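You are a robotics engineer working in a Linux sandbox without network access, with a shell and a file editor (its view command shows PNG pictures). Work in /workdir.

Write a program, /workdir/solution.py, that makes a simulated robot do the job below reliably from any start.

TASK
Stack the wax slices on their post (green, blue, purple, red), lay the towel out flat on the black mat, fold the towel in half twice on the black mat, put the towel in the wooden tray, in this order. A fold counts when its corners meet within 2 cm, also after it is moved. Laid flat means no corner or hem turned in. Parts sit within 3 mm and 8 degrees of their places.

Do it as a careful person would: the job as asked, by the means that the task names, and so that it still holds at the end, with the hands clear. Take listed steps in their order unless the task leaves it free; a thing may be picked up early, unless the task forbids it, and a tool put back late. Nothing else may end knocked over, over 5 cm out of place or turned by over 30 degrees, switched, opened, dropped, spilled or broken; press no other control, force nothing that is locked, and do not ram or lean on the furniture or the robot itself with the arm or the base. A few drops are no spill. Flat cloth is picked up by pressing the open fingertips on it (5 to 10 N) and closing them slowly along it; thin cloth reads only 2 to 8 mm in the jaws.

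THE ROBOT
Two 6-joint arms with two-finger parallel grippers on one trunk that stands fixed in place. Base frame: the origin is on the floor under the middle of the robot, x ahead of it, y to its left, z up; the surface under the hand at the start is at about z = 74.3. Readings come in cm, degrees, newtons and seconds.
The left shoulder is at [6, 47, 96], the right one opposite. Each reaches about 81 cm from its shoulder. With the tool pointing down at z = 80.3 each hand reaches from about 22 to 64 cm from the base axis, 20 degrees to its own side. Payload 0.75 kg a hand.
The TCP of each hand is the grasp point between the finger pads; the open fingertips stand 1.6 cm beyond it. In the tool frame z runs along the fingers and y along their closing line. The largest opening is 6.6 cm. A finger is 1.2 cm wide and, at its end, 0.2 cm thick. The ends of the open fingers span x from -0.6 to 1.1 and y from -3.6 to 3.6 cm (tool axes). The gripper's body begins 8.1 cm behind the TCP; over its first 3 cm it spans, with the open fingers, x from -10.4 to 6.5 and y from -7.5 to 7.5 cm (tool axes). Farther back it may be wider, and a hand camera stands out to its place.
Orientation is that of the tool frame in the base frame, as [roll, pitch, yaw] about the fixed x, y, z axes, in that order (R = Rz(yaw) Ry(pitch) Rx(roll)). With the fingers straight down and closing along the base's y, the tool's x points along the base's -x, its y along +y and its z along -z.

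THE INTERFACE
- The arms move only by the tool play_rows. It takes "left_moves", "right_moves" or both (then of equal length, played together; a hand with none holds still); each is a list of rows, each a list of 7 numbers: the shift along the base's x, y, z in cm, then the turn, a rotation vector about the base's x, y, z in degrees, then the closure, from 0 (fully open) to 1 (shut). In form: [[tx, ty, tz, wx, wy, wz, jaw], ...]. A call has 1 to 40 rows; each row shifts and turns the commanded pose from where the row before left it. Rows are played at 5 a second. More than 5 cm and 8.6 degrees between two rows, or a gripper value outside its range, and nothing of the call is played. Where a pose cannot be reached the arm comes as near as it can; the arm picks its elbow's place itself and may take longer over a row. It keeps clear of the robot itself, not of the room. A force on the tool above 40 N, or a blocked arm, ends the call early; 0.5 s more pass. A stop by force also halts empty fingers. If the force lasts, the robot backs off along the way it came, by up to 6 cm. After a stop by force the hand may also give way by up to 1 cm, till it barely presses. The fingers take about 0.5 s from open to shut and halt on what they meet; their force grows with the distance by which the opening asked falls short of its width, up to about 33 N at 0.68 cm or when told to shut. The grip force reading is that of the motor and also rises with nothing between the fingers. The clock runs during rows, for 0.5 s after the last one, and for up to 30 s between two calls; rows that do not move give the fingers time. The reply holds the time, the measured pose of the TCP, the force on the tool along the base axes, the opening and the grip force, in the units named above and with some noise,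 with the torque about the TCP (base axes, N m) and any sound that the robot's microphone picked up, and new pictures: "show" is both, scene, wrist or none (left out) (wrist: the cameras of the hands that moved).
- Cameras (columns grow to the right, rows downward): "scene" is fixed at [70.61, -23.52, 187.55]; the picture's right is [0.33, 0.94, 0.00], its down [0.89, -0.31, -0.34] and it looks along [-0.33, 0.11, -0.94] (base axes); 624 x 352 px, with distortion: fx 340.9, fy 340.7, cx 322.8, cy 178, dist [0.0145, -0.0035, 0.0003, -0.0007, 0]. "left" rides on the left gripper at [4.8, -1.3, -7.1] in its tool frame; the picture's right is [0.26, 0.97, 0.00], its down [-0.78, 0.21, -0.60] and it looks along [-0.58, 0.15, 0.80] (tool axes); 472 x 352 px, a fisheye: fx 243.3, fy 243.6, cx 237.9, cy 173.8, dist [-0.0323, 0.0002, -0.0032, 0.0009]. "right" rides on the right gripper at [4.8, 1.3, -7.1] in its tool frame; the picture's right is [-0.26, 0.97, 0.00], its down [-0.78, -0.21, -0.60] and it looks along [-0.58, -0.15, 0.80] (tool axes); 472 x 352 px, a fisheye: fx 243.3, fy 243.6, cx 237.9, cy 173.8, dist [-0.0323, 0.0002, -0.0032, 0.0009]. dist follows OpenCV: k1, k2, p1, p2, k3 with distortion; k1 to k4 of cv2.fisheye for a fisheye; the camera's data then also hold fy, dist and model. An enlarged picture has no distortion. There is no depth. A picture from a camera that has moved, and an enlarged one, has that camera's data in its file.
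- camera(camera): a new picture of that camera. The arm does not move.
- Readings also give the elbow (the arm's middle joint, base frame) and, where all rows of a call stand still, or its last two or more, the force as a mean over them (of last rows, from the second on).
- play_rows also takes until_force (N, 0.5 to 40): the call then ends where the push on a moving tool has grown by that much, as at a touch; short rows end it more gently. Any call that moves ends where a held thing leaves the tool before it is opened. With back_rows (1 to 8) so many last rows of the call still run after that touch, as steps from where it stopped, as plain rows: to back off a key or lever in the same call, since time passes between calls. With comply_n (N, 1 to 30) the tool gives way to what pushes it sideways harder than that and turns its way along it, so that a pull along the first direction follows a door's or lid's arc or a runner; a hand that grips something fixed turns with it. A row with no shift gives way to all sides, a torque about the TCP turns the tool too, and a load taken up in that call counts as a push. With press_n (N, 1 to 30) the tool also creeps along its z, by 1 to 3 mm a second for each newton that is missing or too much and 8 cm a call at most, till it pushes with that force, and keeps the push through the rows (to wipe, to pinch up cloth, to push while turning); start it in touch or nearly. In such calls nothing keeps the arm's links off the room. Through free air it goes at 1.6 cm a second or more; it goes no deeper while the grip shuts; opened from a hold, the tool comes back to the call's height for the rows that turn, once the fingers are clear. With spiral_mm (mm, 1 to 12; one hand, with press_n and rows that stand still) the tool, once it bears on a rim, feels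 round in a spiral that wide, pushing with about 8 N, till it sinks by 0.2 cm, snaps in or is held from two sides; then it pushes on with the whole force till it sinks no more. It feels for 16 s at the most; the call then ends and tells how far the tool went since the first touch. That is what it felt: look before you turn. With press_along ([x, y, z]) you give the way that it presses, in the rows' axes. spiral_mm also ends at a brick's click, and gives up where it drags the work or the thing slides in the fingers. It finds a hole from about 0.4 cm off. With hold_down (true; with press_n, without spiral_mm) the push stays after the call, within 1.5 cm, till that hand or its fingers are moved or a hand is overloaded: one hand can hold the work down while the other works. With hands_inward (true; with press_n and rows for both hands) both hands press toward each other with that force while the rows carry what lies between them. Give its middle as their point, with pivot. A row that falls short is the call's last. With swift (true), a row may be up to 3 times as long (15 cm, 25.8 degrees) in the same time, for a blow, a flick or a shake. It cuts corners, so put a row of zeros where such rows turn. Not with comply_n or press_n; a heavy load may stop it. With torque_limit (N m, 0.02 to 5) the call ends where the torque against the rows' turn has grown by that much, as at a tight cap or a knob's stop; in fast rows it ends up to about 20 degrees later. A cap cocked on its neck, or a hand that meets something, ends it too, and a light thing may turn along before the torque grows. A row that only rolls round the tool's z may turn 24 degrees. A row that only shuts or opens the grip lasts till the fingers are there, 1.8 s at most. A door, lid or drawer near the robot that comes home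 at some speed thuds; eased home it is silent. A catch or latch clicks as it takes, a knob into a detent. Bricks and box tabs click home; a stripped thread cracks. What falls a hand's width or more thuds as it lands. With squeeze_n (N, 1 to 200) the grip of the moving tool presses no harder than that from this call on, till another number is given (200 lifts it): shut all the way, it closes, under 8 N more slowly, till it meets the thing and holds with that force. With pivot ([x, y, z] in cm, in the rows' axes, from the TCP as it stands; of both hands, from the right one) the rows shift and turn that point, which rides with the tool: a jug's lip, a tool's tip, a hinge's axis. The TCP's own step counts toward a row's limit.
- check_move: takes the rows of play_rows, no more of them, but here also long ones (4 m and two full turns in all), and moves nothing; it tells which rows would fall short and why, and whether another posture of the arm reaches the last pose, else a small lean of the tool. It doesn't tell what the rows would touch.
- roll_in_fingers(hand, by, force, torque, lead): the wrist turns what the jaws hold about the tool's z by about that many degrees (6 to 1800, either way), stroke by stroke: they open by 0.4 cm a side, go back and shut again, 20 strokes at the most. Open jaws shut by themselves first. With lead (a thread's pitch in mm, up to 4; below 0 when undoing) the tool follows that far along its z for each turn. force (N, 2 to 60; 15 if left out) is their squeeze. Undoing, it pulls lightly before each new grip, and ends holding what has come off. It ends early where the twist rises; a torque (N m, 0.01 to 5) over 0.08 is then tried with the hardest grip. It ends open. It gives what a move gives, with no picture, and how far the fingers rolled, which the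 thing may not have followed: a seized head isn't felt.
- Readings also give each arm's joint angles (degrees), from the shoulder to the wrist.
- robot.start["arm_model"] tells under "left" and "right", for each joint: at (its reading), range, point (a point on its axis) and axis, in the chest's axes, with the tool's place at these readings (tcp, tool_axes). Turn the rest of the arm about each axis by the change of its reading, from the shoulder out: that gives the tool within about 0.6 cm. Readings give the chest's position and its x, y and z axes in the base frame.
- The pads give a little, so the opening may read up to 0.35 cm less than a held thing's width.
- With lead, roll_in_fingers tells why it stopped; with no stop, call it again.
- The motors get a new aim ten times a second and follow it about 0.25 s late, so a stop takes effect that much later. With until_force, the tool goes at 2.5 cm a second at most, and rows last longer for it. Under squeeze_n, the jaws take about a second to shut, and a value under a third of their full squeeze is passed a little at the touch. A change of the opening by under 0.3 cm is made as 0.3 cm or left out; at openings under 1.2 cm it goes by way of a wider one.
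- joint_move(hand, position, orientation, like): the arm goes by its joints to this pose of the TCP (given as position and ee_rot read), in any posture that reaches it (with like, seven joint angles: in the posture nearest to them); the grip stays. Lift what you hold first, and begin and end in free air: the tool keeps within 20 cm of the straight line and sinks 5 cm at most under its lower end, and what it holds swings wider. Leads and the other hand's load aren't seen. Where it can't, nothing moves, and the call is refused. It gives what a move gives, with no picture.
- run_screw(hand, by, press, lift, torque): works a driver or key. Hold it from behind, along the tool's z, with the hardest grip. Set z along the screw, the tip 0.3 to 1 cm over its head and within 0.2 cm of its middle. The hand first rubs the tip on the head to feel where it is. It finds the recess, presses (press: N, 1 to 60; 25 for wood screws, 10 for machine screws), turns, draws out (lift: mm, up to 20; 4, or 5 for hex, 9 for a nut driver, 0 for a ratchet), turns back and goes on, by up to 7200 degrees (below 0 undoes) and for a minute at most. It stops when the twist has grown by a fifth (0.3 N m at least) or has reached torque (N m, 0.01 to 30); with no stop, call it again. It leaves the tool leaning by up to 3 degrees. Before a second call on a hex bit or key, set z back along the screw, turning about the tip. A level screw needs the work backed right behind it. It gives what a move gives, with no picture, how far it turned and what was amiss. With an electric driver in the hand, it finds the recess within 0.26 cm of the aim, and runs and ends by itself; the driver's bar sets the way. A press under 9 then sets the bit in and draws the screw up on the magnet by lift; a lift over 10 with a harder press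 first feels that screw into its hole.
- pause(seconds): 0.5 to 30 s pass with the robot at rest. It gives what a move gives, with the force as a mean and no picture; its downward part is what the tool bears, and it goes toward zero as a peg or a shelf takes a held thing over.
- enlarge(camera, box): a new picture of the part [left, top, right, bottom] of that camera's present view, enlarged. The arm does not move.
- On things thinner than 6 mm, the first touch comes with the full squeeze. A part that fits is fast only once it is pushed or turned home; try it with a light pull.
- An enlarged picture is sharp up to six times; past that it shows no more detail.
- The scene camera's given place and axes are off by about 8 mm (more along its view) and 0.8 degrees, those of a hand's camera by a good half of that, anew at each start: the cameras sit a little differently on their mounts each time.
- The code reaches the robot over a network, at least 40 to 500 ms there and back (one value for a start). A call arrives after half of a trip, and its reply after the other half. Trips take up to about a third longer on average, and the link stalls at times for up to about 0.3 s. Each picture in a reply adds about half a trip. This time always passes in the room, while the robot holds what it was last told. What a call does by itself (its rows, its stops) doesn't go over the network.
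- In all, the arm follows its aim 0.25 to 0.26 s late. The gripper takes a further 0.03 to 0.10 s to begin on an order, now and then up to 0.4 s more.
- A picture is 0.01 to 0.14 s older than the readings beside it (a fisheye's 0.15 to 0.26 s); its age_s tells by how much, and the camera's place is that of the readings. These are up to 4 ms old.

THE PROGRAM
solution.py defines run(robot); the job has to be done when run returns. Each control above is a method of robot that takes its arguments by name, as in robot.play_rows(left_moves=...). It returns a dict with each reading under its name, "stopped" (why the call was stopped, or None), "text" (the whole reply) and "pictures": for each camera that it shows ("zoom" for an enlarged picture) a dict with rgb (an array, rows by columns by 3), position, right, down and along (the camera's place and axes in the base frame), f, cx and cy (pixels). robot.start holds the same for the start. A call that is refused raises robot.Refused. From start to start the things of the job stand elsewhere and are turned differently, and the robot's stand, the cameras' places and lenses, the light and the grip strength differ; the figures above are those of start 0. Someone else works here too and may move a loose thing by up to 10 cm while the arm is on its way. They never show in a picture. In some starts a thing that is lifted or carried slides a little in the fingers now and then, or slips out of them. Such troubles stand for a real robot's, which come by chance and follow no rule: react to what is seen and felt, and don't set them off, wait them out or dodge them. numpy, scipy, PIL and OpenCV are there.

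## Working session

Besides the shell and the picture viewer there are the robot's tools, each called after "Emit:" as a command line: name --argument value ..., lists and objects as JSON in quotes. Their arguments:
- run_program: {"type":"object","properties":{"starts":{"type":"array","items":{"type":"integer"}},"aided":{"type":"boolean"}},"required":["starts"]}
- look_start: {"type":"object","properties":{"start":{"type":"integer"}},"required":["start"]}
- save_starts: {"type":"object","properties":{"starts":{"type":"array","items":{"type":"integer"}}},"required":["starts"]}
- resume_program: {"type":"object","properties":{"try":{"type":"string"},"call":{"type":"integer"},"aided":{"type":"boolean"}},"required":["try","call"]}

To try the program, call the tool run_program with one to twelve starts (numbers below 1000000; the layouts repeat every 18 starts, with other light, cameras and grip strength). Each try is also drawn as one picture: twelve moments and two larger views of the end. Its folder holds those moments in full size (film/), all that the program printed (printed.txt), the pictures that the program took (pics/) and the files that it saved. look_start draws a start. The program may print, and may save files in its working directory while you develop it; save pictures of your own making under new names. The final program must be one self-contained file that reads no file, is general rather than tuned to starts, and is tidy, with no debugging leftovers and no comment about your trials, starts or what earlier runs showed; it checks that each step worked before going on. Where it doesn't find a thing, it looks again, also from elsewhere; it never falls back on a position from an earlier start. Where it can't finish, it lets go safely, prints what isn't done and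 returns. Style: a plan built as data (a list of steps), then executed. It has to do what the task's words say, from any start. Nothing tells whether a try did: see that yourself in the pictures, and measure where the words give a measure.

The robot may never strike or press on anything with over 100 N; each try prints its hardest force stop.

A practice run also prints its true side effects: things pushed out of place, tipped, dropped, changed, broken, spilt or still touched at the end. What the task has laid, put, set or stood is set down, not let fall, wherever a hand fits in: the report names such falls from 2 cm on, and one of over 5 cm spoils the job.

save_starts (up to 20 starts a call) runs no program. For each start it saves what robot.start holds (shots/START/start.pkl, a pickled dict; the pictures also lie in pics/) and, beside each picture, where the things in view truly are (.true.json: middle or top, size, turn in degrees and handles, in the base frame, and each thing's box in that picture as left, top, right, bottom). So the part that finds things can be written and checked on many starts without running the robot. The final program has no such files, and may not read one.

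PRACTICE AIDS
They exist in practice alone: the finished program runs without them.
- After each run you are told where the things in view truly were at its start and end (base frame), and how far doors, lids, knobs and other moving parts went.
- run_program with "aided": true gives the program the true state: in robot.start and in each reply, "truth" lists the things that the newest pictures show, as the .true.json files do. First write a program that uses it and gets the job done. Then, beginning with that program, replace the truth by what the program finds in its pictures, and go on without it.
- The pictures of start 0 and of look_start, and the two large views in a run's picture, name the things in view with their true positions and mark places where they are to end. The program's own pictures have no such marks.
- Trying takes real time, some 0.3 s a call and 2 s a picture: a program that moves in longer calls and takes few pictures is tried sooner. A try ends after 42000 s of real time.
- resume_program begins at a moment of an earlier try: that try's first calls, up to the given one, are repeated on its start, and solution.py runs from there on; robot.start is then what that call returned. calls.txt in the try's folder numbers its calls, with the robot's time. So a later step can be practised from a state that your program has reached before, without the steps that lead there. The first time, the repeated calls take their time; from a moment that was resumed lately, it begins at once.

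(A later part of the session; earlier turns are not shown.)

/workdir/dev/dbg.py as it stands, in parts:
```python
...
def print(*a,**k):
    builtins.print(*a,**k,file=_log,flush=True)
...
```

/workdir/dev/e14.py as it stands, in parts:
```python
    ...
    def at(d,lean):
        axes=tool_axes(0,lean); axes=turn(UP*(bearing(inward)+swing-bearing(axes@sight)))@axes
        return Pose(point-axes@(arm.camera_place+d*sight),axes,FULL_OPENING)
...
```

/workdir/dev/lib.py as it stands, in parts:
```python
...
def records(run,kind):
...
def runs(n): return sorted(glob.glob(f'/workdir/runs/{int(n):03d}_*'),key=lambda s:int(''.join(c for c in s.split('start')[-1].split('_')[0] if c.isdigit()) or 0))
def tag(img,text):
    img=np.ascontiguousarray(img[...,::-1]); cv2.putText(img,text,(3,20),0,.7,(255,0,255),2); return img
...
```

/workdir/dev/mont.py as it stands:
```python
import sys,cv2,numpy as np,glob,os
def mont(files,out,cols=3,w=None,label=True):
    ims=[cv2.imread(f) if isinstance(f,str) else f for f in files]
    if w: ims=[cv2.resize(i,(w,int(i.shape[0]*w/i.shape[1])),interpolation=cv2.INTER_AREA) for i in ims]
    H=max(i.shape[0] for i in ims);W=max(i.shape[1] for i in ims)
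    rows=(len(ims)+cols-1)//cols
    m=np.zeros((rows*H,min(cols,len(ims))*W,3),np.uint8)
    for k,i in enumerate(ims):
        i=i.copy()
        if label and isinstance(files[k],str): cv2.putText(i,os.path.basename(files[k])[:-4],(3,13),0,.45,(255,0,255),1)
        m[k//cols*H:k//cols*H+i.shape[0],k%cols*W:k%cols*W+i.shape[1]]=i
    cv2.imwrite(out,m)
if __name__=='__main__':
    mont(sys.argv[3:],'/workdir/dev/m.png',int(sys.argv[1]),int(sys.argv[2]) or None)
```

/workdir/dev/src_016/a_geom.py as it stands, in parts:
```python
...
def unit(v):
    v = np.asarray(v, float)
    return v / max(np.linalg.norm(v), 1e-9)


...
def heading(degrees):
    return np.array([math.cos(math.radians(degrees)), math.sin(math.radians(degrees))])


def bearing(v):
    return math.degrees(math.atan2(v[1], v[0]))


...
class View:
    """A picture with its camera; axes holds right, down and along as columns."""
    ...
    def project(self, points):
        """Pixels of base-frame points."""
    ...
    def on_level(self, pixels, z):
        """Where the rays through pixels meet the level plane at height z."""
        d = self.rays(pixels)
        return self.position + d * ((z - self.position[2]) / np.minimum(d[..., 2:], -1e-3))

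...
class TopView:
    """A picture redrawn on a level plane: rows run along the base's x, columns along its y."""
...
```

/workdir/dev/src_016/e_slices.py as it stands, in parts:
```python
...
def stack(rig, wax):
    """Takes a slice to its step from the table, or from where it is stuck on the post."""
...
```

```bash
cd /workdir && cat src/c_calib.py src/d_outline.py; cat dev/dbg.py dev/keys.py
```

```text
# ---------------------------------------------------------------- the mat and the calibration on it

MAT_TOP = 74.3
TABLE_TOP = 74.0
MAT_SIZE = (44.0, 45.0)
TOUCH = 0.3         # how much higher than the surface the fingertips read when they stand on it
FINGER_APEXES = np.array([[0.5, -3.35, 0.0], [0.5, 3.35, 0.0]])     # from FINGERTIPS, jaws open


class Failure(Exception):
    """A step cannot be finished."""


def brightness(rgb):
    return rgb.astype(np.float32).mean(-1)


def find_mat(view):
    """The dark rectangle of the mat's size that has bright table along all its edges, or None."""
    cell, band = 0.5, 1.5
    top = TopView(view, (0, -70), (110, 70), MAT_TOP, cell)
    shade = np.log(brightness(top.rgb) + 10)
    grid = np.stack(np.meshgrid(*[np.arange(-70, 71) * cell] * 2, indexing="ij"), -1)
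    best, mat = 0.25, None
    for yaw in range(-42, 45, 3):
        shape = Rectangle((0, 0), MAT_SIZE, yaw)
        away, local = shape.outside(grid), shape.local(grid) / MAT_SIZE
        contrasts = []
        for normal in ([1, 0], [-1, 0], [0, 1], [0, -1]):
            edge = (local @ normal >= np.abs(local).max(-1)) & (np.abs(away) < band)
            outer, inner = edge & (away > 0), edge & (away <= 0)
            kernel = np.float32(outer / outer.sum() - inner / inner.sum())
            contrasts.append(np.minimum(cv2.filter2D(shade, -1, kernel), 0.8))
        score = (np.mean(contrasts, 0) + np.sort(contrasts, 0)[1]) / 2
        if score.max() > best:
            best, mat = score.max(), Rectangle(top.xy.reshape(-1, 2)[score.argmax()], MAT_SIZE, yaw)
    return mat


def align_with_mat(view, mat, reaches, doubt):
    """The change of a camera's pose that lays the mat's edges onto its picture, or None."""
    grey = brightness(view.rgb)
    spots = np.linspace(0.03, 0.97, 60)[:, None]
    ends = list(zip(mat.corners, np.roll(mat.corners, -1, 0)))
    points = np.array([at_height(p, MAT_TOP) for a, b in ends for p in a + spots * (b - a)])
    along = np.repeat([at_height(unit(b - a), 0) for a, b in ends], len(spots), 0)
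    inside = [[at_height(mat.point((x, y)), MAT_TOP) for x in range(-15, 16, 2)] for y in range(-15, 16, 2)]
    black = max(np.percentile(sample(grey, view.project(inside)), 75), 5)
    change = np.zeros(6)
    for reach in reaches:
        now = view.moved(change)
        pixels = now.project(points)
        normal = (now.project(points + 0.1 * along) - pixels)[:, ::-1] * [-1, 1]
        normal /= np.maximum(np.linalg.norm(normal, axis=1, keepdims=True), 1e-9)
        steps = np.arange(-reach, reach + 0.1, 0.25)

        def shade(offset):
            return sample(grey, pixels[:, None] + (steps + offset)[:, None] * normal[:, None]) / black

        is_edge = (np.abs(shade(-2.5) - 1) < 0.35) & (np.abs(shade(-6) - 1) < 0.35) & (shade(2.5) > 1.45)
        rise = (shade(0.75) - shade(-0.75)) * is_edge
        good = rise.max(1) > 0.15
        found = (pixels + steps[rise.argmax(1), None] * normal)[good]

        def misfit(x):
            return np.r_[((view.moved(x).project(points[good]) - found) * normal[good]).sum(1),
                         0.4 * x / np.repeat(doubt, 3)]

        change = least_squares(misfit, change, loss="cauchy", f_scale=max(reach / 10, 0.4)).x
    fitting = np.flatnonzero(good)[np.abs(misfit(change)[:-6]) < 0.7]
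    return change if np.sort(np.bincount(fitting // len(spots), minlength=4))[1] >= 12 else None


def camera_error_from_fingers(view, pose):
    """How far a hand's camera sits off its given place, from the open fingertips seen against the mat."""
    apexes = pose.place + FINGER_APEXES @ pose.axes.T
    grey = cv2.GaussianBlur(brightness(view.rgb), (0, 0), 0.8)
    window = np.stack(np.meshgrid(np.arange(-40, 40, 0.25), np.arange(-45, 55, 0.25)), -1)
    found = []
    for pixel in view.project(apexes):
        patch = sample(grey, pixel + window)
        blobs, _ = ndimage.label(patch < 0.72 * np.median(patch[:160]))
        from_below = np.bincount(blobs[-20:].ravel(), minlength=2)[1:]
        finger = (pixel + window)[blobs == from_below.argmax() + 1]
        if from_below.max() == 0:
            return None
        found.append(finger[finger[:, 1] <= finger[:, 1].min() + 0.5].mean(0) - [0, 1])
    fit = least_squares(lambda x: (view.project(apexes - pose.axes @ x) - found).ravel(), np.zeros(3))
    return fit.x if np.abs(fit.fun).max() < 1.5 and length(fit.x) < 2.2 else None


def fit_joint_errors(mat, sightings):
    """Sets the arms' joint errors from (arm, reading, pose seen) triples; returns the mat as they see it."""
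    arms = list(dict.fromkeys(arm for arm, _, _ in sightings))

    def misfit(x):
        shift, spin, errors = at_height(x, 0), x[2] * UP, x[3:].reshape(-1, 6)
        rows = [x[:3] / [1.5, 1.5, 0.7], (errors / [1.0, 0.7, 1.0, 3.0, 2.0, 2.5]).ravel()]
        for arm, reading, seen in sightings:
            lever = seen.place - at_height(mat.middle, 0)
            error = seen.change_from(reading) + np.r_[shift + np.cross(np.radians(spin), lever), spin]
            rows.append((arm.jacobian(reading) @ errors[arms.index(arm)] - error) / np.repeat([0.3, 0.6], 3))
        return np.concatenate(rows)

    x = least_squares(misfit, np.zeros(3 + 6 * len(arms)), loss="soft_l1", f_scale=2.0).x
    for arm, errors in zip(arms, x[3:].reshape(-1, 6)):
        arm.joint_errors = errors
    return Rectangle(mat.middle + x[:2], MAT_SIZE, mat.yaw + x[2])


def rest_pose(arm):
    """Beside the table's near edge, out of the scene camera's way."""
    return arm.reaching(arm.shoulder + ([23, 14, 4] if arm.side > 0 else [21, 5, 2]), FULL_OPENING)


def park(rig, arms=None):
    """Takes the hands up and out of the scene camera's way; their jaws stay as they are."""
    rig.follow({arm: [arm.aim.but(place=at_height(arm.aim.place, max(arm.aim.place[2], 89))),
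                      rest_pose(arm).but(opening=arm.aim.opening)]
                for arm in arms or rig.arms if length(arm.aim.place - rest_pose(arm).place) > 2}, step=4.5)


def hover(rig, poses, height=8.0):
    """Brings the hands to rest over their poses, coming from above; tells whether they got there."""
    stopped = rig.follow({arm: [pose.backed(height).but(shift=lift * UP) for lift in (5, 0, 0)]
                          for arm, pose in poses.items()}, step=4.5)
    for arm in poses:
        arm.take_up_lag()
    return not stopped


def calibrate(rig):
    """Finds the mat, and on it the errors of the cameras and the joints."""
    rig.follow({arm: [rest_pose(arm)] for arm in rig.arms})
    scene = rig.look()
    mat = find_mat(scene)
    if mat is None:
        raise Failure("the black mat is not to be seen")
    sightings = []
    for arm in rig.arms:
        out = heading(arm.outward(mat.middle))
        shots = []
        for back, height, lean, swing in ((12, 25, 0, 0), (9, 20, 20, 15), (17, 15, 0, -10), (19, 24, 0, 10)):
            place = at_height(mat.middle - back * out, MAT_TOP + height)
            paths = {other: [rest_pose(other)] for other in rig.arms}
            paths[arm] = [arm.reaching(place, FULL_OPENING, bearing(out) + swing, lean)]
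            rig.follow({a: [p[0].but(shift=2 * UP), p[0], p[0], p[0]] for a, p in paths.items()})
            shots.append((rig.look(arm), arm.reading))
        errors = [e for e in (camera_error_from_fingers(*shot) for shot in shots) if e is not None]
        if errors:
            arm.camera_error = np.median(errors, 0)
        for view, reading in shots:
            view = arm.camera_at(view, reading)
            change = align_with_mat(view, mat, (40, 25, 12, 5, 3), (1.5, 6.0))
            if change is not None:
                view = view.moved(change)
                seen = arm.reading_at(view)
                sightings.append((arm, reading, seen.but(shift=-seen.axes @ arm.camera_error)))
    rig.mat = fit_joint_errors(mat, sightings)
    change = align_with_mat(scene, rig.mat, (12, 5, 3), (0.7, 0.5))
    if change is not None:
        rig.scene_error = change
    return len({arm for arm, _, _ in sightings}) == 2


# ---------------------------------------------------------------- seeing the towel and the tray

TOWEL_LENGTH, TOWEL_WIDTH = 36.0, 28.0
CLOTH_TOP, HEAP_TOP, TUB_RIM = MAT_TOP + 0.4, MAT_TOP + 2.2, TABLE_TOP + 5
TRAY_FLOOR, TRAY_RIM, TRAY_SIZE = 74.5, 76.4, (25.2, 21.2)


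def yellowness(rgb):
    """About 0.5 on the towel, 0.3 on wood and 0 on what is grey."""
    red, green, blue = cv2.split(cv2.GaussianBlur(rgb.astype(np.float32), (0, 0), 0.8))
    return (np.minimum(red, green) - blue) / (np.maximum(red, green) + 4)


def largest_outline(top, mask, side=4.8):
    """The outline, as base x and y, of the largest patch of a top view's mask, or None."""
    mask = cv2.morphologyEx(np.uint8(mask), cv2.MORPH_OPEN, np.ones((3, 3), np.uint8))
    contours, _ = cv2.findContours(mask, cv2.RETR_EXTERNAL, cv2.CHAIN_APPROX_NONE)
    contour = max(contours, key=cv2.contourArea, default=None)
    if contour is None or cv2.contourArea(contour) * top.cell ** 2 < 15:
        return None
    return Outline(top.low + top.cell * contour[:, 0, ::-1], side)


def fit_line(points):
    """Middle, direction and scatter of points along a line."""
    middle = points.mean(0)
    _, spread, (along, _) = np.linalg.svd(points - middle, full_matrices=False)
    return middle, along * math.copysign(1, along @ (points[-1] - points[0])), spread[1] / len(points) ** 0.5


class Corner:
    """A tip of an outline; neatness is near 1 where it is sharp and square, with straight sides."""

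    def __init__(self, sides):
        self.place = sides[0][0]
        lines = [fit_line(side[4:]) for side in sides]
        self.edges = [along for _, along, _ in lines]
        self.inward = unit(sum(self.edges))
        self.angle = math.degrees(math.acos(np.clip(self.edges[0] @ self.edges[1], -1, 1)))
        self.neatness, self.square = 0.0, False
        if 50 < self.angle < 130:
            reach = np.linalg.solve(np.column_stack(self.edges) * [1, -1], lines[1][0] - lines[0][0])
            meeting = lines[0][0] + reach[0] * self.edges[0]
            blunt = np.linalg.norm(np.vstack(sides) - meeting, axis=1).min()
            self.neatness = math.exp(-((self.angle - 87) / 18) ** 2 - (blunt / 0.9) ** 2
                                     - (max(scatter for _, _, scatter in lines) / 0.22) ** 2)
            self.square = blunt < 0.9 and abs(self.angle - 88) < 22
            if blunt < 0.6:
                self.place = meeting


class Outline:
    """A closed outline on a level plane, with its tips and the smallest rectangle round it."""

    STEP = 0.15

    def __init__(self, points, side):
        points = ndimage.gaussian_filter1d(points, 1.0, axis=0, mode="wrap")
        run = np.r_[0, np.cumsum(np.linalg.norm(np.diff(points, axis=0), axis=1))]
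        self.points = np.column_stack([np.interp(np.arange(0, run[-1], self.STEP), run, c) for c in points.T])
        self.area = cv2.contourArea(np.float32(self.points))
        middle, size, yaw = cv2.minAreaRect(np.float32(self.points))
        self.box = Rectangle(middle, sorted(size)[::-1], wrap(yaw + 90 * (size[1] > size[0]), 180))
        ahead, behind = (np.roll(self.points, n, 0) - self.points for n in (-14, 14))
        bend = wrap(np.degrees(np.arctan2(*ahead.T) - np.arctan2(*-behind.T)))
        bend *= np.sign(bend.sum())
        tips = np.flatnonzero((bend > 30) & (bend == ndimage.maximum_filter1d(bend, 31, mode="wrap")))
        steps = np.arange(round(side / self.STEP))
        self.corners = [Corner([self.points.take(i + way * steps, 0, mode="wrap") for way in (-1, 1)]) for i in tips]

    def depth(self, point):
        """How far a point lies inside the outline."""
        return cv2.pointPolygonTest(np.float32(self.points), tuple(map(float, point)), True)

    def corner_like(self, tip, inward, within):
        """The place of the nearest corner to `tip` that points the same way, or None."""
        places = [c.place for c in self.corners if length(c.place - tip) < within and c.inward @ inward > 0.75]
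        return min(places, key=lambda place: length(place - tip), default=None)

    def edge_like(self, spot, inward, within):
        """Where a line through `spot` enters the outline, or None if that is not near the spot."""
        along, across = ((self.points - spot) @ [[inward[0], -inward[1]], [inward[1], inward[0]]]).T
        depths = along[(np.abs(across) < 0.6) & (np.abs(along) < within)]
        return spot + np.percentile(depths, 25) * inward if depths.size else None


def towel_in(view, low, high, z, cell=0.15, side=4.8):
    top = TopView(view, low, high, z, cell)
    return largest_outline(top, (sample(yellowness(view.rgb), top.pixels) > 0.385) & (top.rgb[..., 0] > 70), side)


def find_tray(view, area):
    """The rim of the tray whose middle is within a rectangle, or None; parts of it may be hidden."""
    cell = 0.3
    top = TopView(view, area.corners.min(0) - 18, area.corners.max(0) + 18, TRAY_RIM, cell)
    shade, light = sample(yellowness(view.rgb), top.pixels), brightness(top.rgb)
    wood = np.float32((shade > 0.22) & (light > 60) & ~ndimage.binary_dilation(shade > 0.385, iterations=2))
    table = np.float32((shade < 0.15) & (light > 0.75 * np.percentile(light, 90)))
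    grid = np.stack(np.meshgrid(*[np.arange(-64, 65) * cell] * 2, indexing="ij"), -1)
    best, tray = 0.1, None
    for size, yaw in itertools.product((TRAY_SIZE, TRAY_SIZE[::-1]), np.arange(-45, 45, 1.5)):
        away = Rectangle((0, 0), size, yaw).outside(grid)
        inner, outer = (np.float32(band / band.sum()) for band in ((-2 < away) & (away <= 0), (0 < away) & (away < 2)))
        score = (cv2.filter2D(wood - table, -1, inner) - cv2.filter2D(wood, -1, outer)) * (area.outside(top.xy) < 0)
        if score.max() > best:
            best, tray = score.max(), Rectangle(top.xy.reshape(-1, 2)[score.argmax()], size, yaw)
    return tray


import time, builtins, pickle
np.set_printoptions(precision=2, suppress=True, linewidth=200)
_log=open('log.txt','w'); _t0=time.time(); _rec=open('rec.pkl','wb'); _n=[0]; TRUTH={}
def print(*a,**k):
    builtins.print(*a,**k,file=_log,flush=True)
class Spy:
    def __init__(s,robot): s._r=robot; s.start=robot.start; s.Refused=robot.Refused; s.calls=0; s.note(robot.start)
    def note(s,r):
        rings=[o for o in r.get('truth') or [] if 'slice' in o['name']]
        if rings: TRUTH['rings']=rings
        for o in r.get('truth') or []: TRUTH[o['name']]=o
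    def __getattr__(s,name):
        def call(**k):
            r=getattr(s._r,name)(**k); s.calls+=1; s.note(r); return r
        return call
_play=Rig.play
def play(self,commands,**o):
    before={a.name:(a.command.__dict__,a.reading.__dict__) for a in commands}
    s=_play(self,commands,**o); r=self.reply
    extra=[l for l in r['text'].split('\n') if not l.startswith(('left_','right_','chest','time_s','left joints','right joints','stops so far'))]
    for a,p in commands.items():
        print(f"  #{self.robot.calls} t={r['time_s']} rt={time.time()-_t0:.0f} {a.name[0]} n={len(p)} at {a.pose.place} f={a.pose.facing:.0f} l={math.degrees(math.acos(min(1,-a.pose.axes[2,2]))):.0f} err {a.reading.change_from(p[-1])} F {a.force} op {a.reading.opening} gf {r[a.name+'_gripper_force']}",o or '',extra or '')
        pickle.dump(dict(kind='move',arm=a.name,before=before[a.name],cmds=[q.__dict__ for q in p],read=a.reading.__dict__,opts=o,stopped=s['stopped'],force=a.force,q=r[a.name+'_joint angles']),_rec)
    save_state(self)
    return s
_st=open('state.pkl','wb')
def save_state(rig):
    if not _st.tell():
        s=dict(rig.robot.start); s['pictures']={k:dict(p,rgb=np.zeros(np.shape(p['rgb']),np.uint8)) for k,p in s['pictures'].items()}; pickle.dump(s,_st)
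    m=getattr(rig,'mat',None)
    pickle.dump(dict(call=rig.robot.calls,scene_error=rig.scene_error,mat=m and (m.middle,m.yaw),extra=getattr(rig,'extra',None),
        arms={a.name:dict(joint_errors=a.joint_errors,camera_error=a.camera_error,command=a.command.__dict__) for a in rig.arms}),_st); _st.flush()
Rig.play=play
_look=Rig.look
def look(self,arm=None,at=None):
    v=_look(self,arm,at); _n[0]+=1
    d=dict(v.__dict__); d['rgb']=cv2.imencode('.png',v.rgb[...,::-1])[1]
    t=TRUTH.get('towel',{})
    print(f"  #{self.robot.calls} view {_n[0]}",arm.name if arm else 'scene',t.get('own_corners',''),t.get('lies_open',''),t.get('top_z',''))
    import inspect
    pickle.dump(dict(kind='view',n=_n[0],arm=arm and arm.name,view=d,pose=arm and arm.pose.__dict__,truth=copy.deepcopy(TRUTH),by=[f.function for f in inspect.stack(0)[1:4]]),_rec); _rec.flush()
    return v
Rig.look=look

KEYS={3: [72.68, 6.81, 186.36], 8: [53.11, -9.88, 191.68], 5: [70.25, -8.72, 191.34], 17: [66.33, 10.28, 190.46], 9: [47.03, -22.7, 194.85], 2: [61.46, 19.45, 192.19], 11: [63.34, -16.46, 193.34], 13: [29.78, -3.14, 195.43], 6: [9.45, 20.78, 186.25], 14: [75.6, -10.71, 186.87], 7: [43.03, -17.59, 199.75], 0: [70.61, -23.52, 187.55], 10: [60.6, -12.03, 190.9], 15: [76.7, -10.87, 189.35], 12: [51.52, -3.46, 190.41], 16: [72.47, -18.41, 185.35], 4: [67.86, -2.03, 191.82], 1: [52.81, -13.32, 194.13]}
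def which(view):
    return min(KEYS,key=lambda k:length(view.position-KEYS[k]))
```

```bash
cd /workdir/dev && cat lib.py t_c.py t_tr.py ed.py; python3 -W ignore t_c.py 17
```

```text
import glob,pickle,sys,os
for _f in sorted(glob.glob('/workdir/src/*.py')): exec(compile(open(_f).read(),_f,'exec'))
from mont import mont
np.set_printoptions(precision=2,suppress=True,linewidth=170)
def records(run,kind):
    out=[]
    with open(run+'/rec.pkl','rb') as f:
        while True:
            try: r=pickle.load(f)
            except Exception: break
            if r['kind']!=kind: continue
            if kind=='view':
                v=View.__new__(View); v.__dict__=r['view']; v.rgb=np.ascontiguousarray(cv2.imdecode(v.rgb,1)[...,::-1]); r['view']=v
                if r['pose']: r['pose']=Pose(**r['pose'])
            out.append(r)
    return out
def runs(n): return sorted(glob.glob(f'/workdir/runs/{int(n):03d}_*'),key=lambda s:int(''.join(c for c in s.split('start')[-1].split('_')[0] if c.isdigit()) or 0))
def tag(img,text):
    img=np.ascontiguousarray(img[...,::-1]); cv2.putText(img,text,(3,20),0,.7,(255,0,255),2); return img
def rig_of(run):
    import types,re
    with open(run+'/state.pkl','rb') as f:
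        start=pickle.load(f)
        while True:
            try: s=pickle.load(f)
            except Exception: break
    rig=Rig(types.SimpleNamespace(start=start)); rig.scene_error=s['scene_error']
    for a in rig.arms: a.__dict__.update(s['arms'][a.name]); a.command=Pose(**a.command)
    rig.mat=Rectangle(s['mat'][0],MAT_SIZE,s['mat'][1])
    m=re.search(r'^TRAY .*',open(run+'/log.txt').read(),re.M)
    if m:
        n=nums(m[0]); rig.tray=Rectangle(n[:2],n[2:4],n[4]); rig.obstacles['tray']=rig.tray.border(TRAY_RIM)
    return rig
def nums(s):
    import re
    return np.array([float(x) for x in re.findall(r'-?\d+\.\d*',s)])
from t_tr import *
f=lambda v,n=2:' '.join('%4.1f'%x for x in v[:n])
mx=lambda c:max(length((p-q)[:2]) for p in c for q in c)
print('        f1: B-A, C-D | slant | f2: B-A, C-A, D-A max | tray: B-A, C-A, D-A max')
R={}
for c in sorted(cycles(sys.argv[1]),key=lambda c:c['var'][3] if c['var'] else 0):
    if ('f1','end') not in c: continue
    v=c['var'][3] if c['var'] else ''
    e=c['f1','end']; s=f"{c['s']} {v:>3} {f(e[1]-e[0])}, {f(e[2]-e[3])}"; R.setdefault('f1',[]).append(np.r_[(e[1]-e[0])[:2],(e[2]-e[3])[:2]])
    for st in('f2','tr'):
        if (st,'end') in c: e=c[st,'end']; s+=' | '+', '.join(f(e[i]-e[0]) for i in(1,2,3))+'  [%.1f]'%mx(e); R.setdefault(st,[]).append((e-e[0])[1:,:2].ravel())
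    if ('tr','end') in c: R.setdefault('d'+v,[]).append(R['tr'][-1]-R['f2'][-1])
    print(s)
for k,v in R.items(): print(k,len(v),np.median(v,0),np.std(v,0))
from lib import *
import re,ast
def cycles(batch):
    out=[]
    for r in runs(batch):
        s=r.split('start')[-1]; var=None; c=None; step=None
        for l in open(r+'/log.txt'):
            l=l.strip()
            if l.startswith('VARIANT'): var=l.split()[1:]
            elif l.startswith('ABCD'): abcd=[int(x) for x in l.split()[1:]]
            elif l.startswith('LAID'): c=dict(s=s,abcd=abcd,run=r,var=var,laid=nums(l)[:12].reshape(4,3)); out.append(c)
            elif l.startswith('STEP'): step='f1' if 'once' in l else 'f2' if 'again' in l else 'tr' if 'in the tray' in l else None
            elif c is None or step is None: continue
            elif l.startswith('TRACK'): n=nums(l); c[step,l.split()[1]]=n[:12].reshape(4,3); c[step,l.split()[1],'h']=n[12:].reshape(-1,3)
            elif l.startswith('GOAL'): c[step,'goal']=nums(l).reshape(-1,3)
            elif l.startswith('HOLD'): c[step,'hold',l.split()[2]]=nums(l); c[step,'att',l.split()[2]]=int(l.split()[1])
            elif l.startswith('TARGET'): c.setdefault((step,'target'),[]).append(nums(l))
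            elif l.startswith('#') and ' view ' in l: last=nums(l)[:12].reshape(-1,3); lastn=int(l.split()[2])
            elif l.startswith('DID') : ok='True' in l
            elif l.startswith('CHECK') and ok and (step,'end') not in c: c[step,'end']=last[abcd]; c[step,'n']=lastn
    return out
if __name__=='__main__':
    C=[c for c in cycles(16) if ('f1','end') in c]
    f=lambda v,n=2:' '.join('%4.1f'%x for x in v[:n])
    for side,(t,b),i in (('left',(1,0),0),('right',(2,3),1)):
        print(side,' seen-A | hand-A | down B-hand | B-A: down | open | up | end || A moved in release')
        for c in sorted(C,key=lambda c:c['var'][0]):
            h=c['f1','down','h'][i]; d,o,u,e=(c['f1',k] for k in('down','open','up','end')); T=c['f1','target'][i]
            print(c['s'],'%-6s'%c['var'][0],f(T[-2:]-d[b,:2]),len(T),'|',f(h-d[b],3),'|',f(d[t]-h,3),'|',f(d[t]-d[b]),'|',f(o[t]-o[b]),'|',f(e[t]-e[b],3),'||',f(e[b]-d[b]),'  hold',f(c['f1','hold',side],2), 'x %.0f y %.0f'%tuple(h[:2]))
def sub(path, pairs):
    path='/workdir/src/'+path; s=open(path).read()
    for a,b in pairs:
        if isinstance(a,tuple):
            i=s.index(a[0]); j=s.index(a[1],i) if a[1] else len(s); s=s[:i]+b+s[j:]
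        else:
            assert s.count(a)==1,(a,s.count(a)); s=s.replace(a,b)
    open(path,'w').write(s)
        f1: B-A, C-D | slant | f2: B-A, C-A, D-A max | tray: B-A, C-A, D-A max
42 -25 -0.3  0.3, -1.4  1.7 |  0.1  0.6,  0.4  1.8,  1.6  1.3  [2.1] | -0.1  0.5,  0.0  1.9,  0.6  1.2  [1.9]
43 -25 -0.4  0.5, -1.1  1.9 | -0.3  1.1,  1.5  1.8,  2.5  0.6  [2.8] | -0.6  0.7,  0.6  2.6,  1.3  2.5  [2.8]
44 -25 -0.6 -0.2, -0.7  1.0 | -0.3 -0.4, -0.6  0.8,  0.6  0.1  [1.4] | -0.1  0.1, -0.2  1.5,  0.4  0.5  [1.5]
44 -25 -0.3  0.0, -1.0  1.3
44 -25  0.5  0.5, -1.4  1.5
45 -25  0.6  0.5, -1.5  1.6 |  1.1  1.9,  1.5  2.7,  2.8  2.1  [3.5] |  0.6  1.7,  1.0  2.3,  1.9  2.1  [2.8]
46 -25  0.0  0.1, -1.5  1.3 |  0.4  0.8,  0.1  1.4,  1.3  1.2  [1.8] |  0.3  0.9,  0.1  2.3,  0.8  2.0  [2.3]
47 -25 -0.4  0.7, -1.4  2.1 | -0.4  0.4, -2.2 -0.7, -0.7 -0.5  [2.3] | -0.2  0.8, -1.8  0.2, -0.6  0.0  [1.8]
48 -25 -0.4 -0.1, -0.3  1.9 | -0.5 -0.7,  0.2  0.6, -0.1 -0.3  [1.5] | -0.6 -0.8, -0.1  0.3, -0.9 -0.8  [1.4]
48 -25 -1.0  0.0, -1.0  1.9
49 -25 -0.2  0.0, -1.9  1.0 |  0.1 -0.7,  0.2  2.6,  1.1  1.1  [3.3] | -0.1 -0.6,  1.3  2.8,  1.2  1.2  [3.7]
50 -25  0.7  0.4, -2.0  2.0 |  1.4  0.6, -1.6  0.2, -0.6  0.2  [3.0] |  1.5  0.8, -1.3  1.3, -1.1  1.0  [2.8]
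51 -25  0.0  0.3, -1.9  1.5 | -0.1  0.4, -0.1  1.9,  1.3  1.2  [1.9] | -0.1  0.7, -0.2  2.7,  0.8  1.9  [2.7]
51 -25  0.0  0.1, -1.5  2.0 | -0.1  0.2, -1.5  0.9,  1.3  0.4  [2.8] | -0.2  0.2, -1.8  0.2,  0.5  0.1  [2.3]
53 -25  0.0 -0.3, -1.0  1.4 |  0.2 -0.5, -0.5  1.4,  0.6  0.9  [2.0] |  0.2  0.0, -1.1  1.7, -0.5  1.3  [2.1]
42   0  0.7  0.5, -1.6  1.9 |  0.9  1.4,  1.1  0.9,  2.7  1.6  [3.1] |  0.3  1.4,  0.6  1.3,  1.3  1.5  [2.0]
43   0 -0.5 -0.4, -2.2  1.8 | -0.4  0.2,  0.5  1.7,  2.6  0.2  [3.0] | -0.1  0.3,  0.4  1.9,  2.8  1.2  [3.0]
43   0  0.6  0.2,  0.3  1.2 |  0.5 -0.4,  1.2  0.7,  0.5 -0.4  [1.4] |  0.6 -0.1,  1.3  1.2,  0.7 -0.4  [1.8]
44   0  0.9  0.2, -0.6  1.8 |  0.9  0.5, -0.3  0.7, -0.1 -0.2  [1.2] |  0.5  0.1, -0.6  0.4, -1.0 -0.6  [1.7]
45   0 -1.2 -0.3, -1.4  1.9 | -0.6 -0.5, -0.5  0.9,  0.3  0.2  [1.4] | -0.5 -0.2,  0.0  1.2, -0.1  0.0  [1.5]
45   0  0.1  0.1, -0.7  1.5 |  0.8  1.5, -0.2  1.1,  0.4  0.6  [1.7] |  0.5  1.2, -0.5  1.1, -0.3  0.5  [1.3]
46   0  1.0  0.4, -1.5  1.3 |  0.9  0.1,  0.7  3.1,  1.3  1.7  [3.2] |  0.7  0.2, -0.3  3.0,  0.4  1.4  [3.0]
47   0 -2.3  0.0, -6.3  0.0
47   0 -1.9  0.3, -1.2  1.3 | -1.8 -0.6, -1.3  0.8, -0.8  0.7  [1.9] | -1.6 -0.6, -1.6  0.7, -1.2 -0.2  [1.7]
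48   0  0.1  0.3, -0.3  2.2 |  0.3  0.0,  0.6  1.2, -0.1 -0.4  [1.7] |  0.4  0.0,  0.9  1.2,  0.1 -0.5  [1.9]
49   0 -0.9 -0.3, -2.2  0.8 | -0.8 -0.6,  0.4  1.9,  2.3  0.7  [3.4] | -0.5  0.1,  1.7  1.3,  1.9 -0.3  [2.5]
49   0  0.3  0.0, -1.9  1.6 |  0.4  0.8,  0.2  1.9,  1.6  2.1  [2.6] |  0.6  0.8,  1.0  2.1,  1.9  2.1  [2.8]
50   0 -1.7  0.1, -2.3  2.2 | -1.6  0.4, -2.8  2.8,  0.7  3.4  [4.0] | -1.7  0.4, -2.9  2.6,  0.0  2.9  [3.9]
51   0  1.1  0.6, -0.7  2.0 |  1.4 -0.2, -0.3  0.3, -0.1 -0.7  [1.8] |  1.1 -0.1, -0.5  0.2, -0.8 -0.8  [2.0]
52   0 -1.0 -0.1, -1.1  1.8 | -1.1  0.0, -1.2 -0.1, -0.5 -0.3  [1.2]
52   0 -0.2  0.5, -0.9  1.6 |  0.0  0.6,  0.7  1.6,  2.1  1.2  [2.4]
52   0 -1.5  0.4, -1.8  1.5
53   0  1.0  0.8,  0.0  1.9 |  1.2  1.5, -0.8  1.2, -1.4  0.2  [2.9] |  1.4  1.8, -0.6  1.5, -1.2  0.1  [3.1]
53   0 -1.9 -0.6, -1.2  1.1 | -1.6 -1.2, -2.1  0.8, -1.7 -1.4  [2.2] | -1.4 -1.1, -2.0  0.6, -1.9 -1.7  [2.5]
f1 34 [-0.2   0.15 -1.4   1.6 ] [0.89 0.33 1.05 0.45]
f2 29 [ 0.1  0.2 -0.1  1.2  0.6  0.6] [0.86 0.76 1.09 0.86 1.22 0.99]
tr 27 [-0.1  0.2 -0.2  1.3  0.4  0.5] [0.78 0.7  1.12 0.85 1.14 1.15]
d-25 12 [-0.1   0.1  -0.2   0.5  -0.65  0.4 ] [0.2  0.27 0.53 0.57 0.42 0.61]
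d0 15 [ 0.1  0.1 -0.1 -0.  -0.4 -0.1] [0.27 0.25 0.53 0.29 0.5  0.44]
```

```bash
cd /workdir/dev && cat mont.py && cat > mk_peer.py <<'E'
from lib import *
out=[]
for r in runs(sys.argv[1]):
    V=records(r,'view'); grp={}; prev=None; lastscene=None
    for v in V:
        if v['by'][0]=='peer':
            g=grp.setdefault(v['arm'],[]); g.append(v)
            if len(g)==4:
                out.append(dict(s=r.split('start')[-1],n=g[0]['n'],arm=v['arm'],views=[x['view'].__dict__ for x in g],c=np.array(g[-1]['truth']['towel']['own_corners']),scene=lastscene['view'].__dict__)); grp[v['arm']]=[]
        else:
            grp={}
            if not v['arm']: lastscene=v
pickle.dump(out,open('peer_%s.pkl'%sys.argv[1],'wb')); print(len(out),out[0]['views'][0]['rgb'].shape)
print(V[-1]['truth']['towel'])
E
python3 -W ignore mk_peer.py 17; ls -la peer_17.pkl
```

```text
import sys,cv2,numpy as np,glob,os
def mont(files,out,cols=3,w=None,label=True):
    ims=[cv2.imread(f) if isinstance(f,str) else f for f in files]
    if w: ims=[cv2.resize(i,(w,int(i.shape[0]*w/i.shape[1])),interpolation=cv2.INTER_AREA) for i in ims]
    H=max(i.shape[0] for i in ims);W=max(i.shape[1] for i in ims)
    rows=(len(ims)+cols-1)//cols
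    m=np.zeros((rows*H,min(cols,len(ims))*W,3),np.uint8)
    for k,i in enumerate(ims):
        i=i.copy()
        if label and isinstance(files[k],str): cv2.putText(i,os.path.basename(files[k])[:-4],(3,13),0,.45,(255,0,255),1)
        m[k//cols*H:k//cols*H+i.shape[0],k%cols*W:k%cols*W+i.shape[1]]=i
    cv2.imwrite(out,m)
if __name__=='__main__':
    mont(sys.argv[3:],'/workdir/dev/m.png',int(sys.argv[1]),int(sys.argv[2]) or None)
132 (472, 472, 3)
{'name': 'towel', 'centre': [46.3, -50.4, 75.8], 'corners': [[37.8, -42.1, 75.1], [40.9, -59.6, 75.8], [53.8, -57.8, 76.0], [50.4, -39.7, 77.0]], 'top_z': 78.2, 'own_corners': [[39.8, -42.7, 74.8], [38.4, -43.8, 74.8], [37.8, -42.1, 75.1], [37.9, -44.4, 76.7]], 'lies_open': 0.28}
-rw-r--r-- 1 agent agent 414217144 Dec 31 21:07 peer_17.pkl
```

```bash
cd /workdir/dev && cat > pl.py <<'E'
from lib import *
def mk(d):
    v=View.__new__(View); v.__dict__=d; return v
def load(b=17):
    G=pickle.load(open('peer_%s.pkl'%b,'rb'))
    for g in G:
        g['views']=[mk(d) for d in g['views']]; g['scene']=mk(g['scene'])
        v=g['views'][0]; mid=v.on_level(np.array(v.rgb.shape[1::-1])/2,75.2)
        g['near']=g['c'][np.linalg.norm(g['c'][:,:2]-mid[:2],axis=1)<10]; g['near']=g['near'][np.argsort(g['near'][:,2])]
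        g['stage']='f1' if len(g['near'])<=2 else 'tr' if mid[1]<-22 else 'f2'; g['mid']=mid
    return G
def show(g,i):
    v=g['views'][i]; im=v.rgb.copy()
    for k,p in enumerate(v.project(g['near'])): cv2.circle(im,tuple(int(x) for x in p),4,[(255,0,0),(0,255,0),(0,128,255),(255,255,255)][k],-1)
    return tag(im,f"{g['s']} {g['stage']} {g['arm'][0]} {i}")
if __name__=='__main__':
    G=[g for g in load() if g['stage']==sys.argv[1]]; a,b=map(int,sys.argv[2:4])
    mont([show(g,i) for g in G[a:b] for i in eval(sys.argv[4])],'m.png',4,400); print(len(G))
    for g in G[a:b]: print(g['s'],(g['near']-g['near'][0]*[1,1,0]).round(1).tolist())
E
python3 -W ignore pl.py f2 0 6 0,2
```

```text
27
42 [[0.0, 0.0, 74.6], [0.9, 1.4, 75.0], [1.1, 0.9, 76.2], [2.7, 1.6, 76.4]]
42 [[0.0, 0.0, 74.6], [0.1, 0.6, 75.2], [0.4, 1.8, 76.0], [1.6, 1.3, 76.9]]
43 [[0.0, 0.0, 74.6], [-0.4, 0.2, 75.2], [0.5, 1.7, 75.8], [2.6, 0.2, 76.3]]
43 [[0.0, 0.0, 74.6], [-0.3, 1.1, 75.2], [1.5, 1.8, 75.7], [2.5, 0.6, 76.2]]
43 [[0.0, 0.0, 74.6], [0.5, -0.4, 75.2], [1.2, 0.7, 75.7], [0.5, -0.4, 77.1]]
44 [[0.0, 0.0, 74.6], [-0.3, -0.4, 75.1], [-0.6, 0.8, 75.3], [0.6, 0.1, 76.9]]
```

View /workdir/dev/m.png

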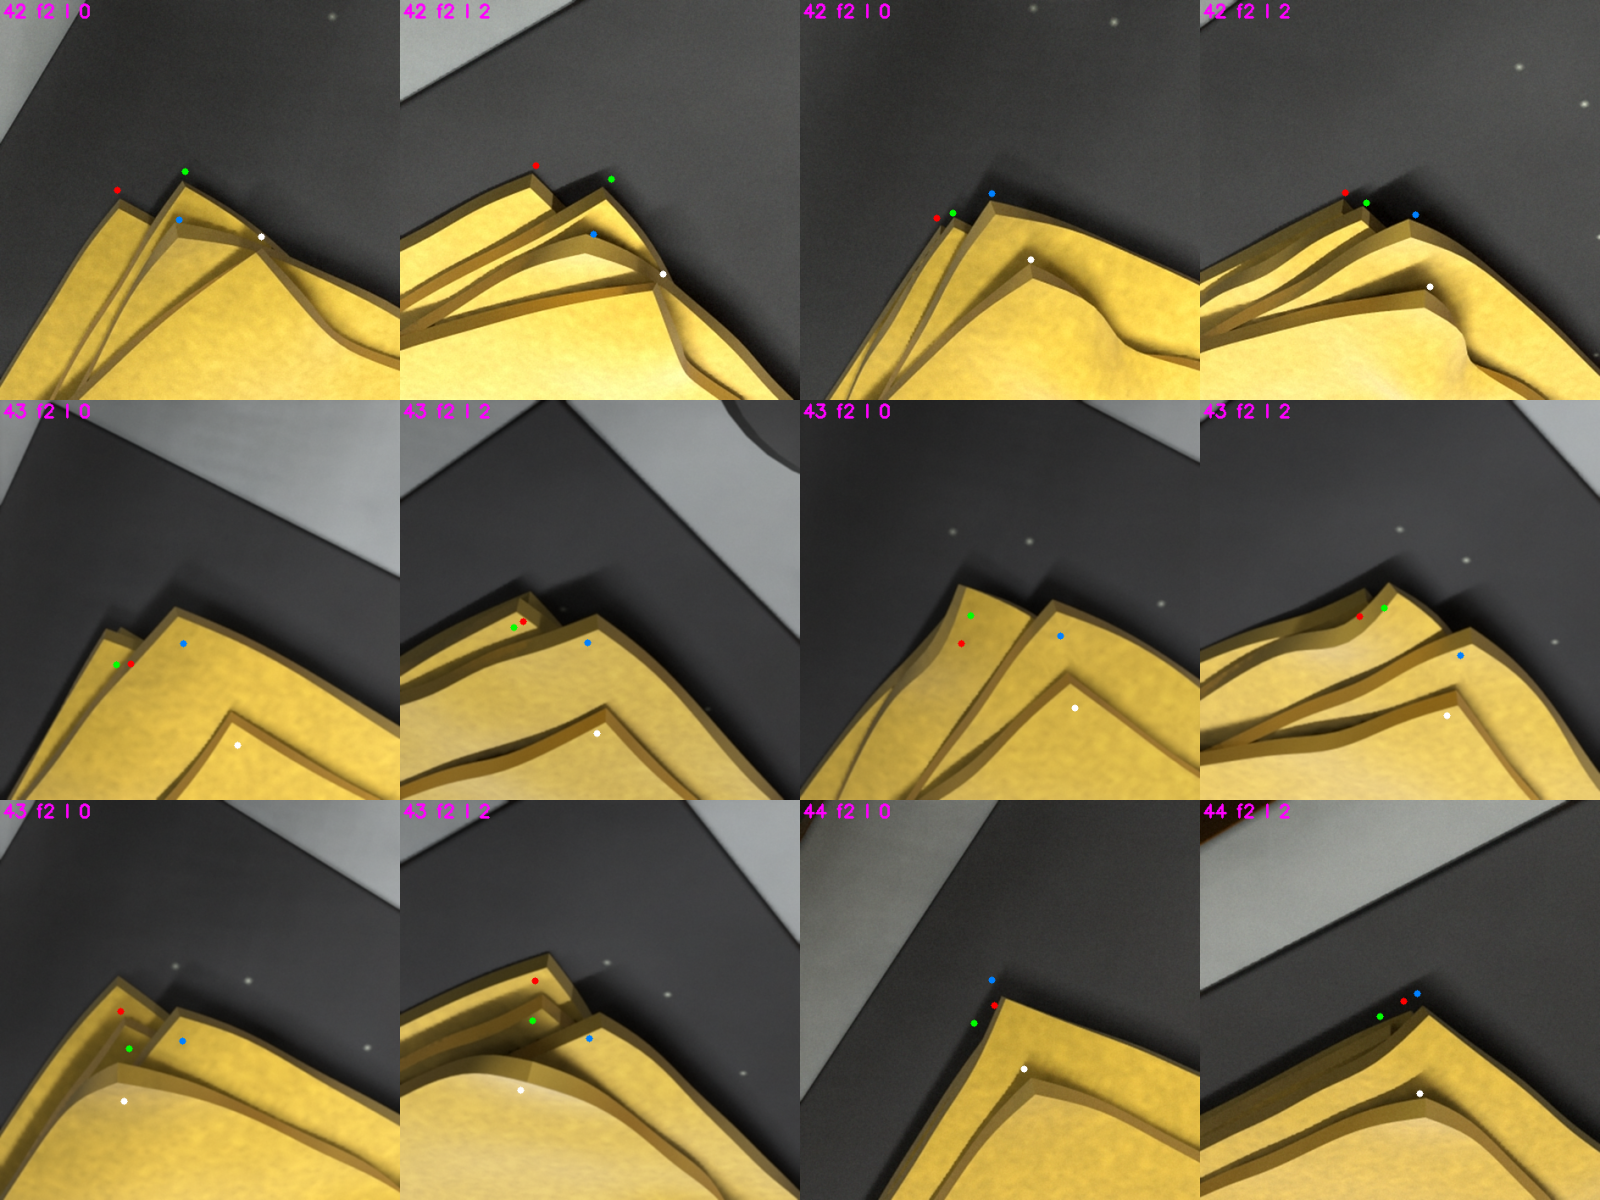

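```bash
cd /workdir/dev && cat > wd.py <<'E'
from pl import *
P=dict(cell=0.04,sig=1.0,floor=0.02,reach=0.7,power=8,lo=40,hi=150,add=8)
def wedges(top,inward):
    shade=np.log(top.rgb[...,:2].astype(np.float32).mean(-1)+P['add'])
    slope=np.stack([ndimage.gaussian_filter(shade,P['sig'],order) for order in((1,0),(0,1))],-1)
    steep=np.linalg.norm(slope,axis=-1)+1e-6
    weight=steep**2/(steep**2+P['floor']**2)*ndimage.binary_erosion(top.seen,iterations=4)
    n=round(P['reach']/top.cell)
    def edge(angle,side):
        along=heading(bearing(inward)+angle); inside=heading(bearing(along)-90*side)
        ray=np.zeros((2*n+1,2*n+1),np.float32)
        np.add.at(ray,tuple(np.round(n+np.outer(along,np.linspace(2,n,40))).astype(int)),1/40)
        return cv2.filter2D(np.float32(weight*np.maximum(slope@inside/steep,0)**P['power']),-1,ray)
    angles=range(-10,111,8)
    L,R=({a:edge(s*a,s) for a in angles} for s in(1,-1))
    return np.max([np.minimum(L[a],R[b]) for a in angles for b in angles if P['lo']<a+b<P['hi']],0)
def inward_of(g):
    return unit(sum(unit((g['mid']-v.position)[:2]) for v in g['views']))
if __name__=='__main__':
    G=[g for g in load() if g['stage']==sys.argv[1]]; a,b=map(int,sys.argv[2:4]); ims=[]
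    for g in G[a:b]:
        for i in eval(sys.argv[4]):
            v=g['views'][i]; top=TopView(v,g['mid']-4,g['mid']+4,75.3,P['cell']); W=wedges(top,inward_of(g))
            im=cv2.resize(top.rgb,None,fx=2,fy=2)
            for r,c in np.argwhere((W>0.4)&(W==ndimage.maximum_filter(W,9))):
                cv2.circle(im,(2*int(c),2*int(r)),3,(255,0,0),-1); cv2.putText(im,'%d'%(W[r,c]*100),(2*int(c)+4,2*int(r)),0,.45,(0,255,255),1)
            ims.append(tag(im,f"{g['s']} {i} {math.degrees(math.acos(-unit(g['mid']-v.position)[2])):.0f}"))
    mont(ims,'m.png',4,400)
E
time python3 -W ignore wd.py f2 0 6 0,2
```

```text
real	0m1.726s
user	0m1.385s
sys	0m0.449s
```

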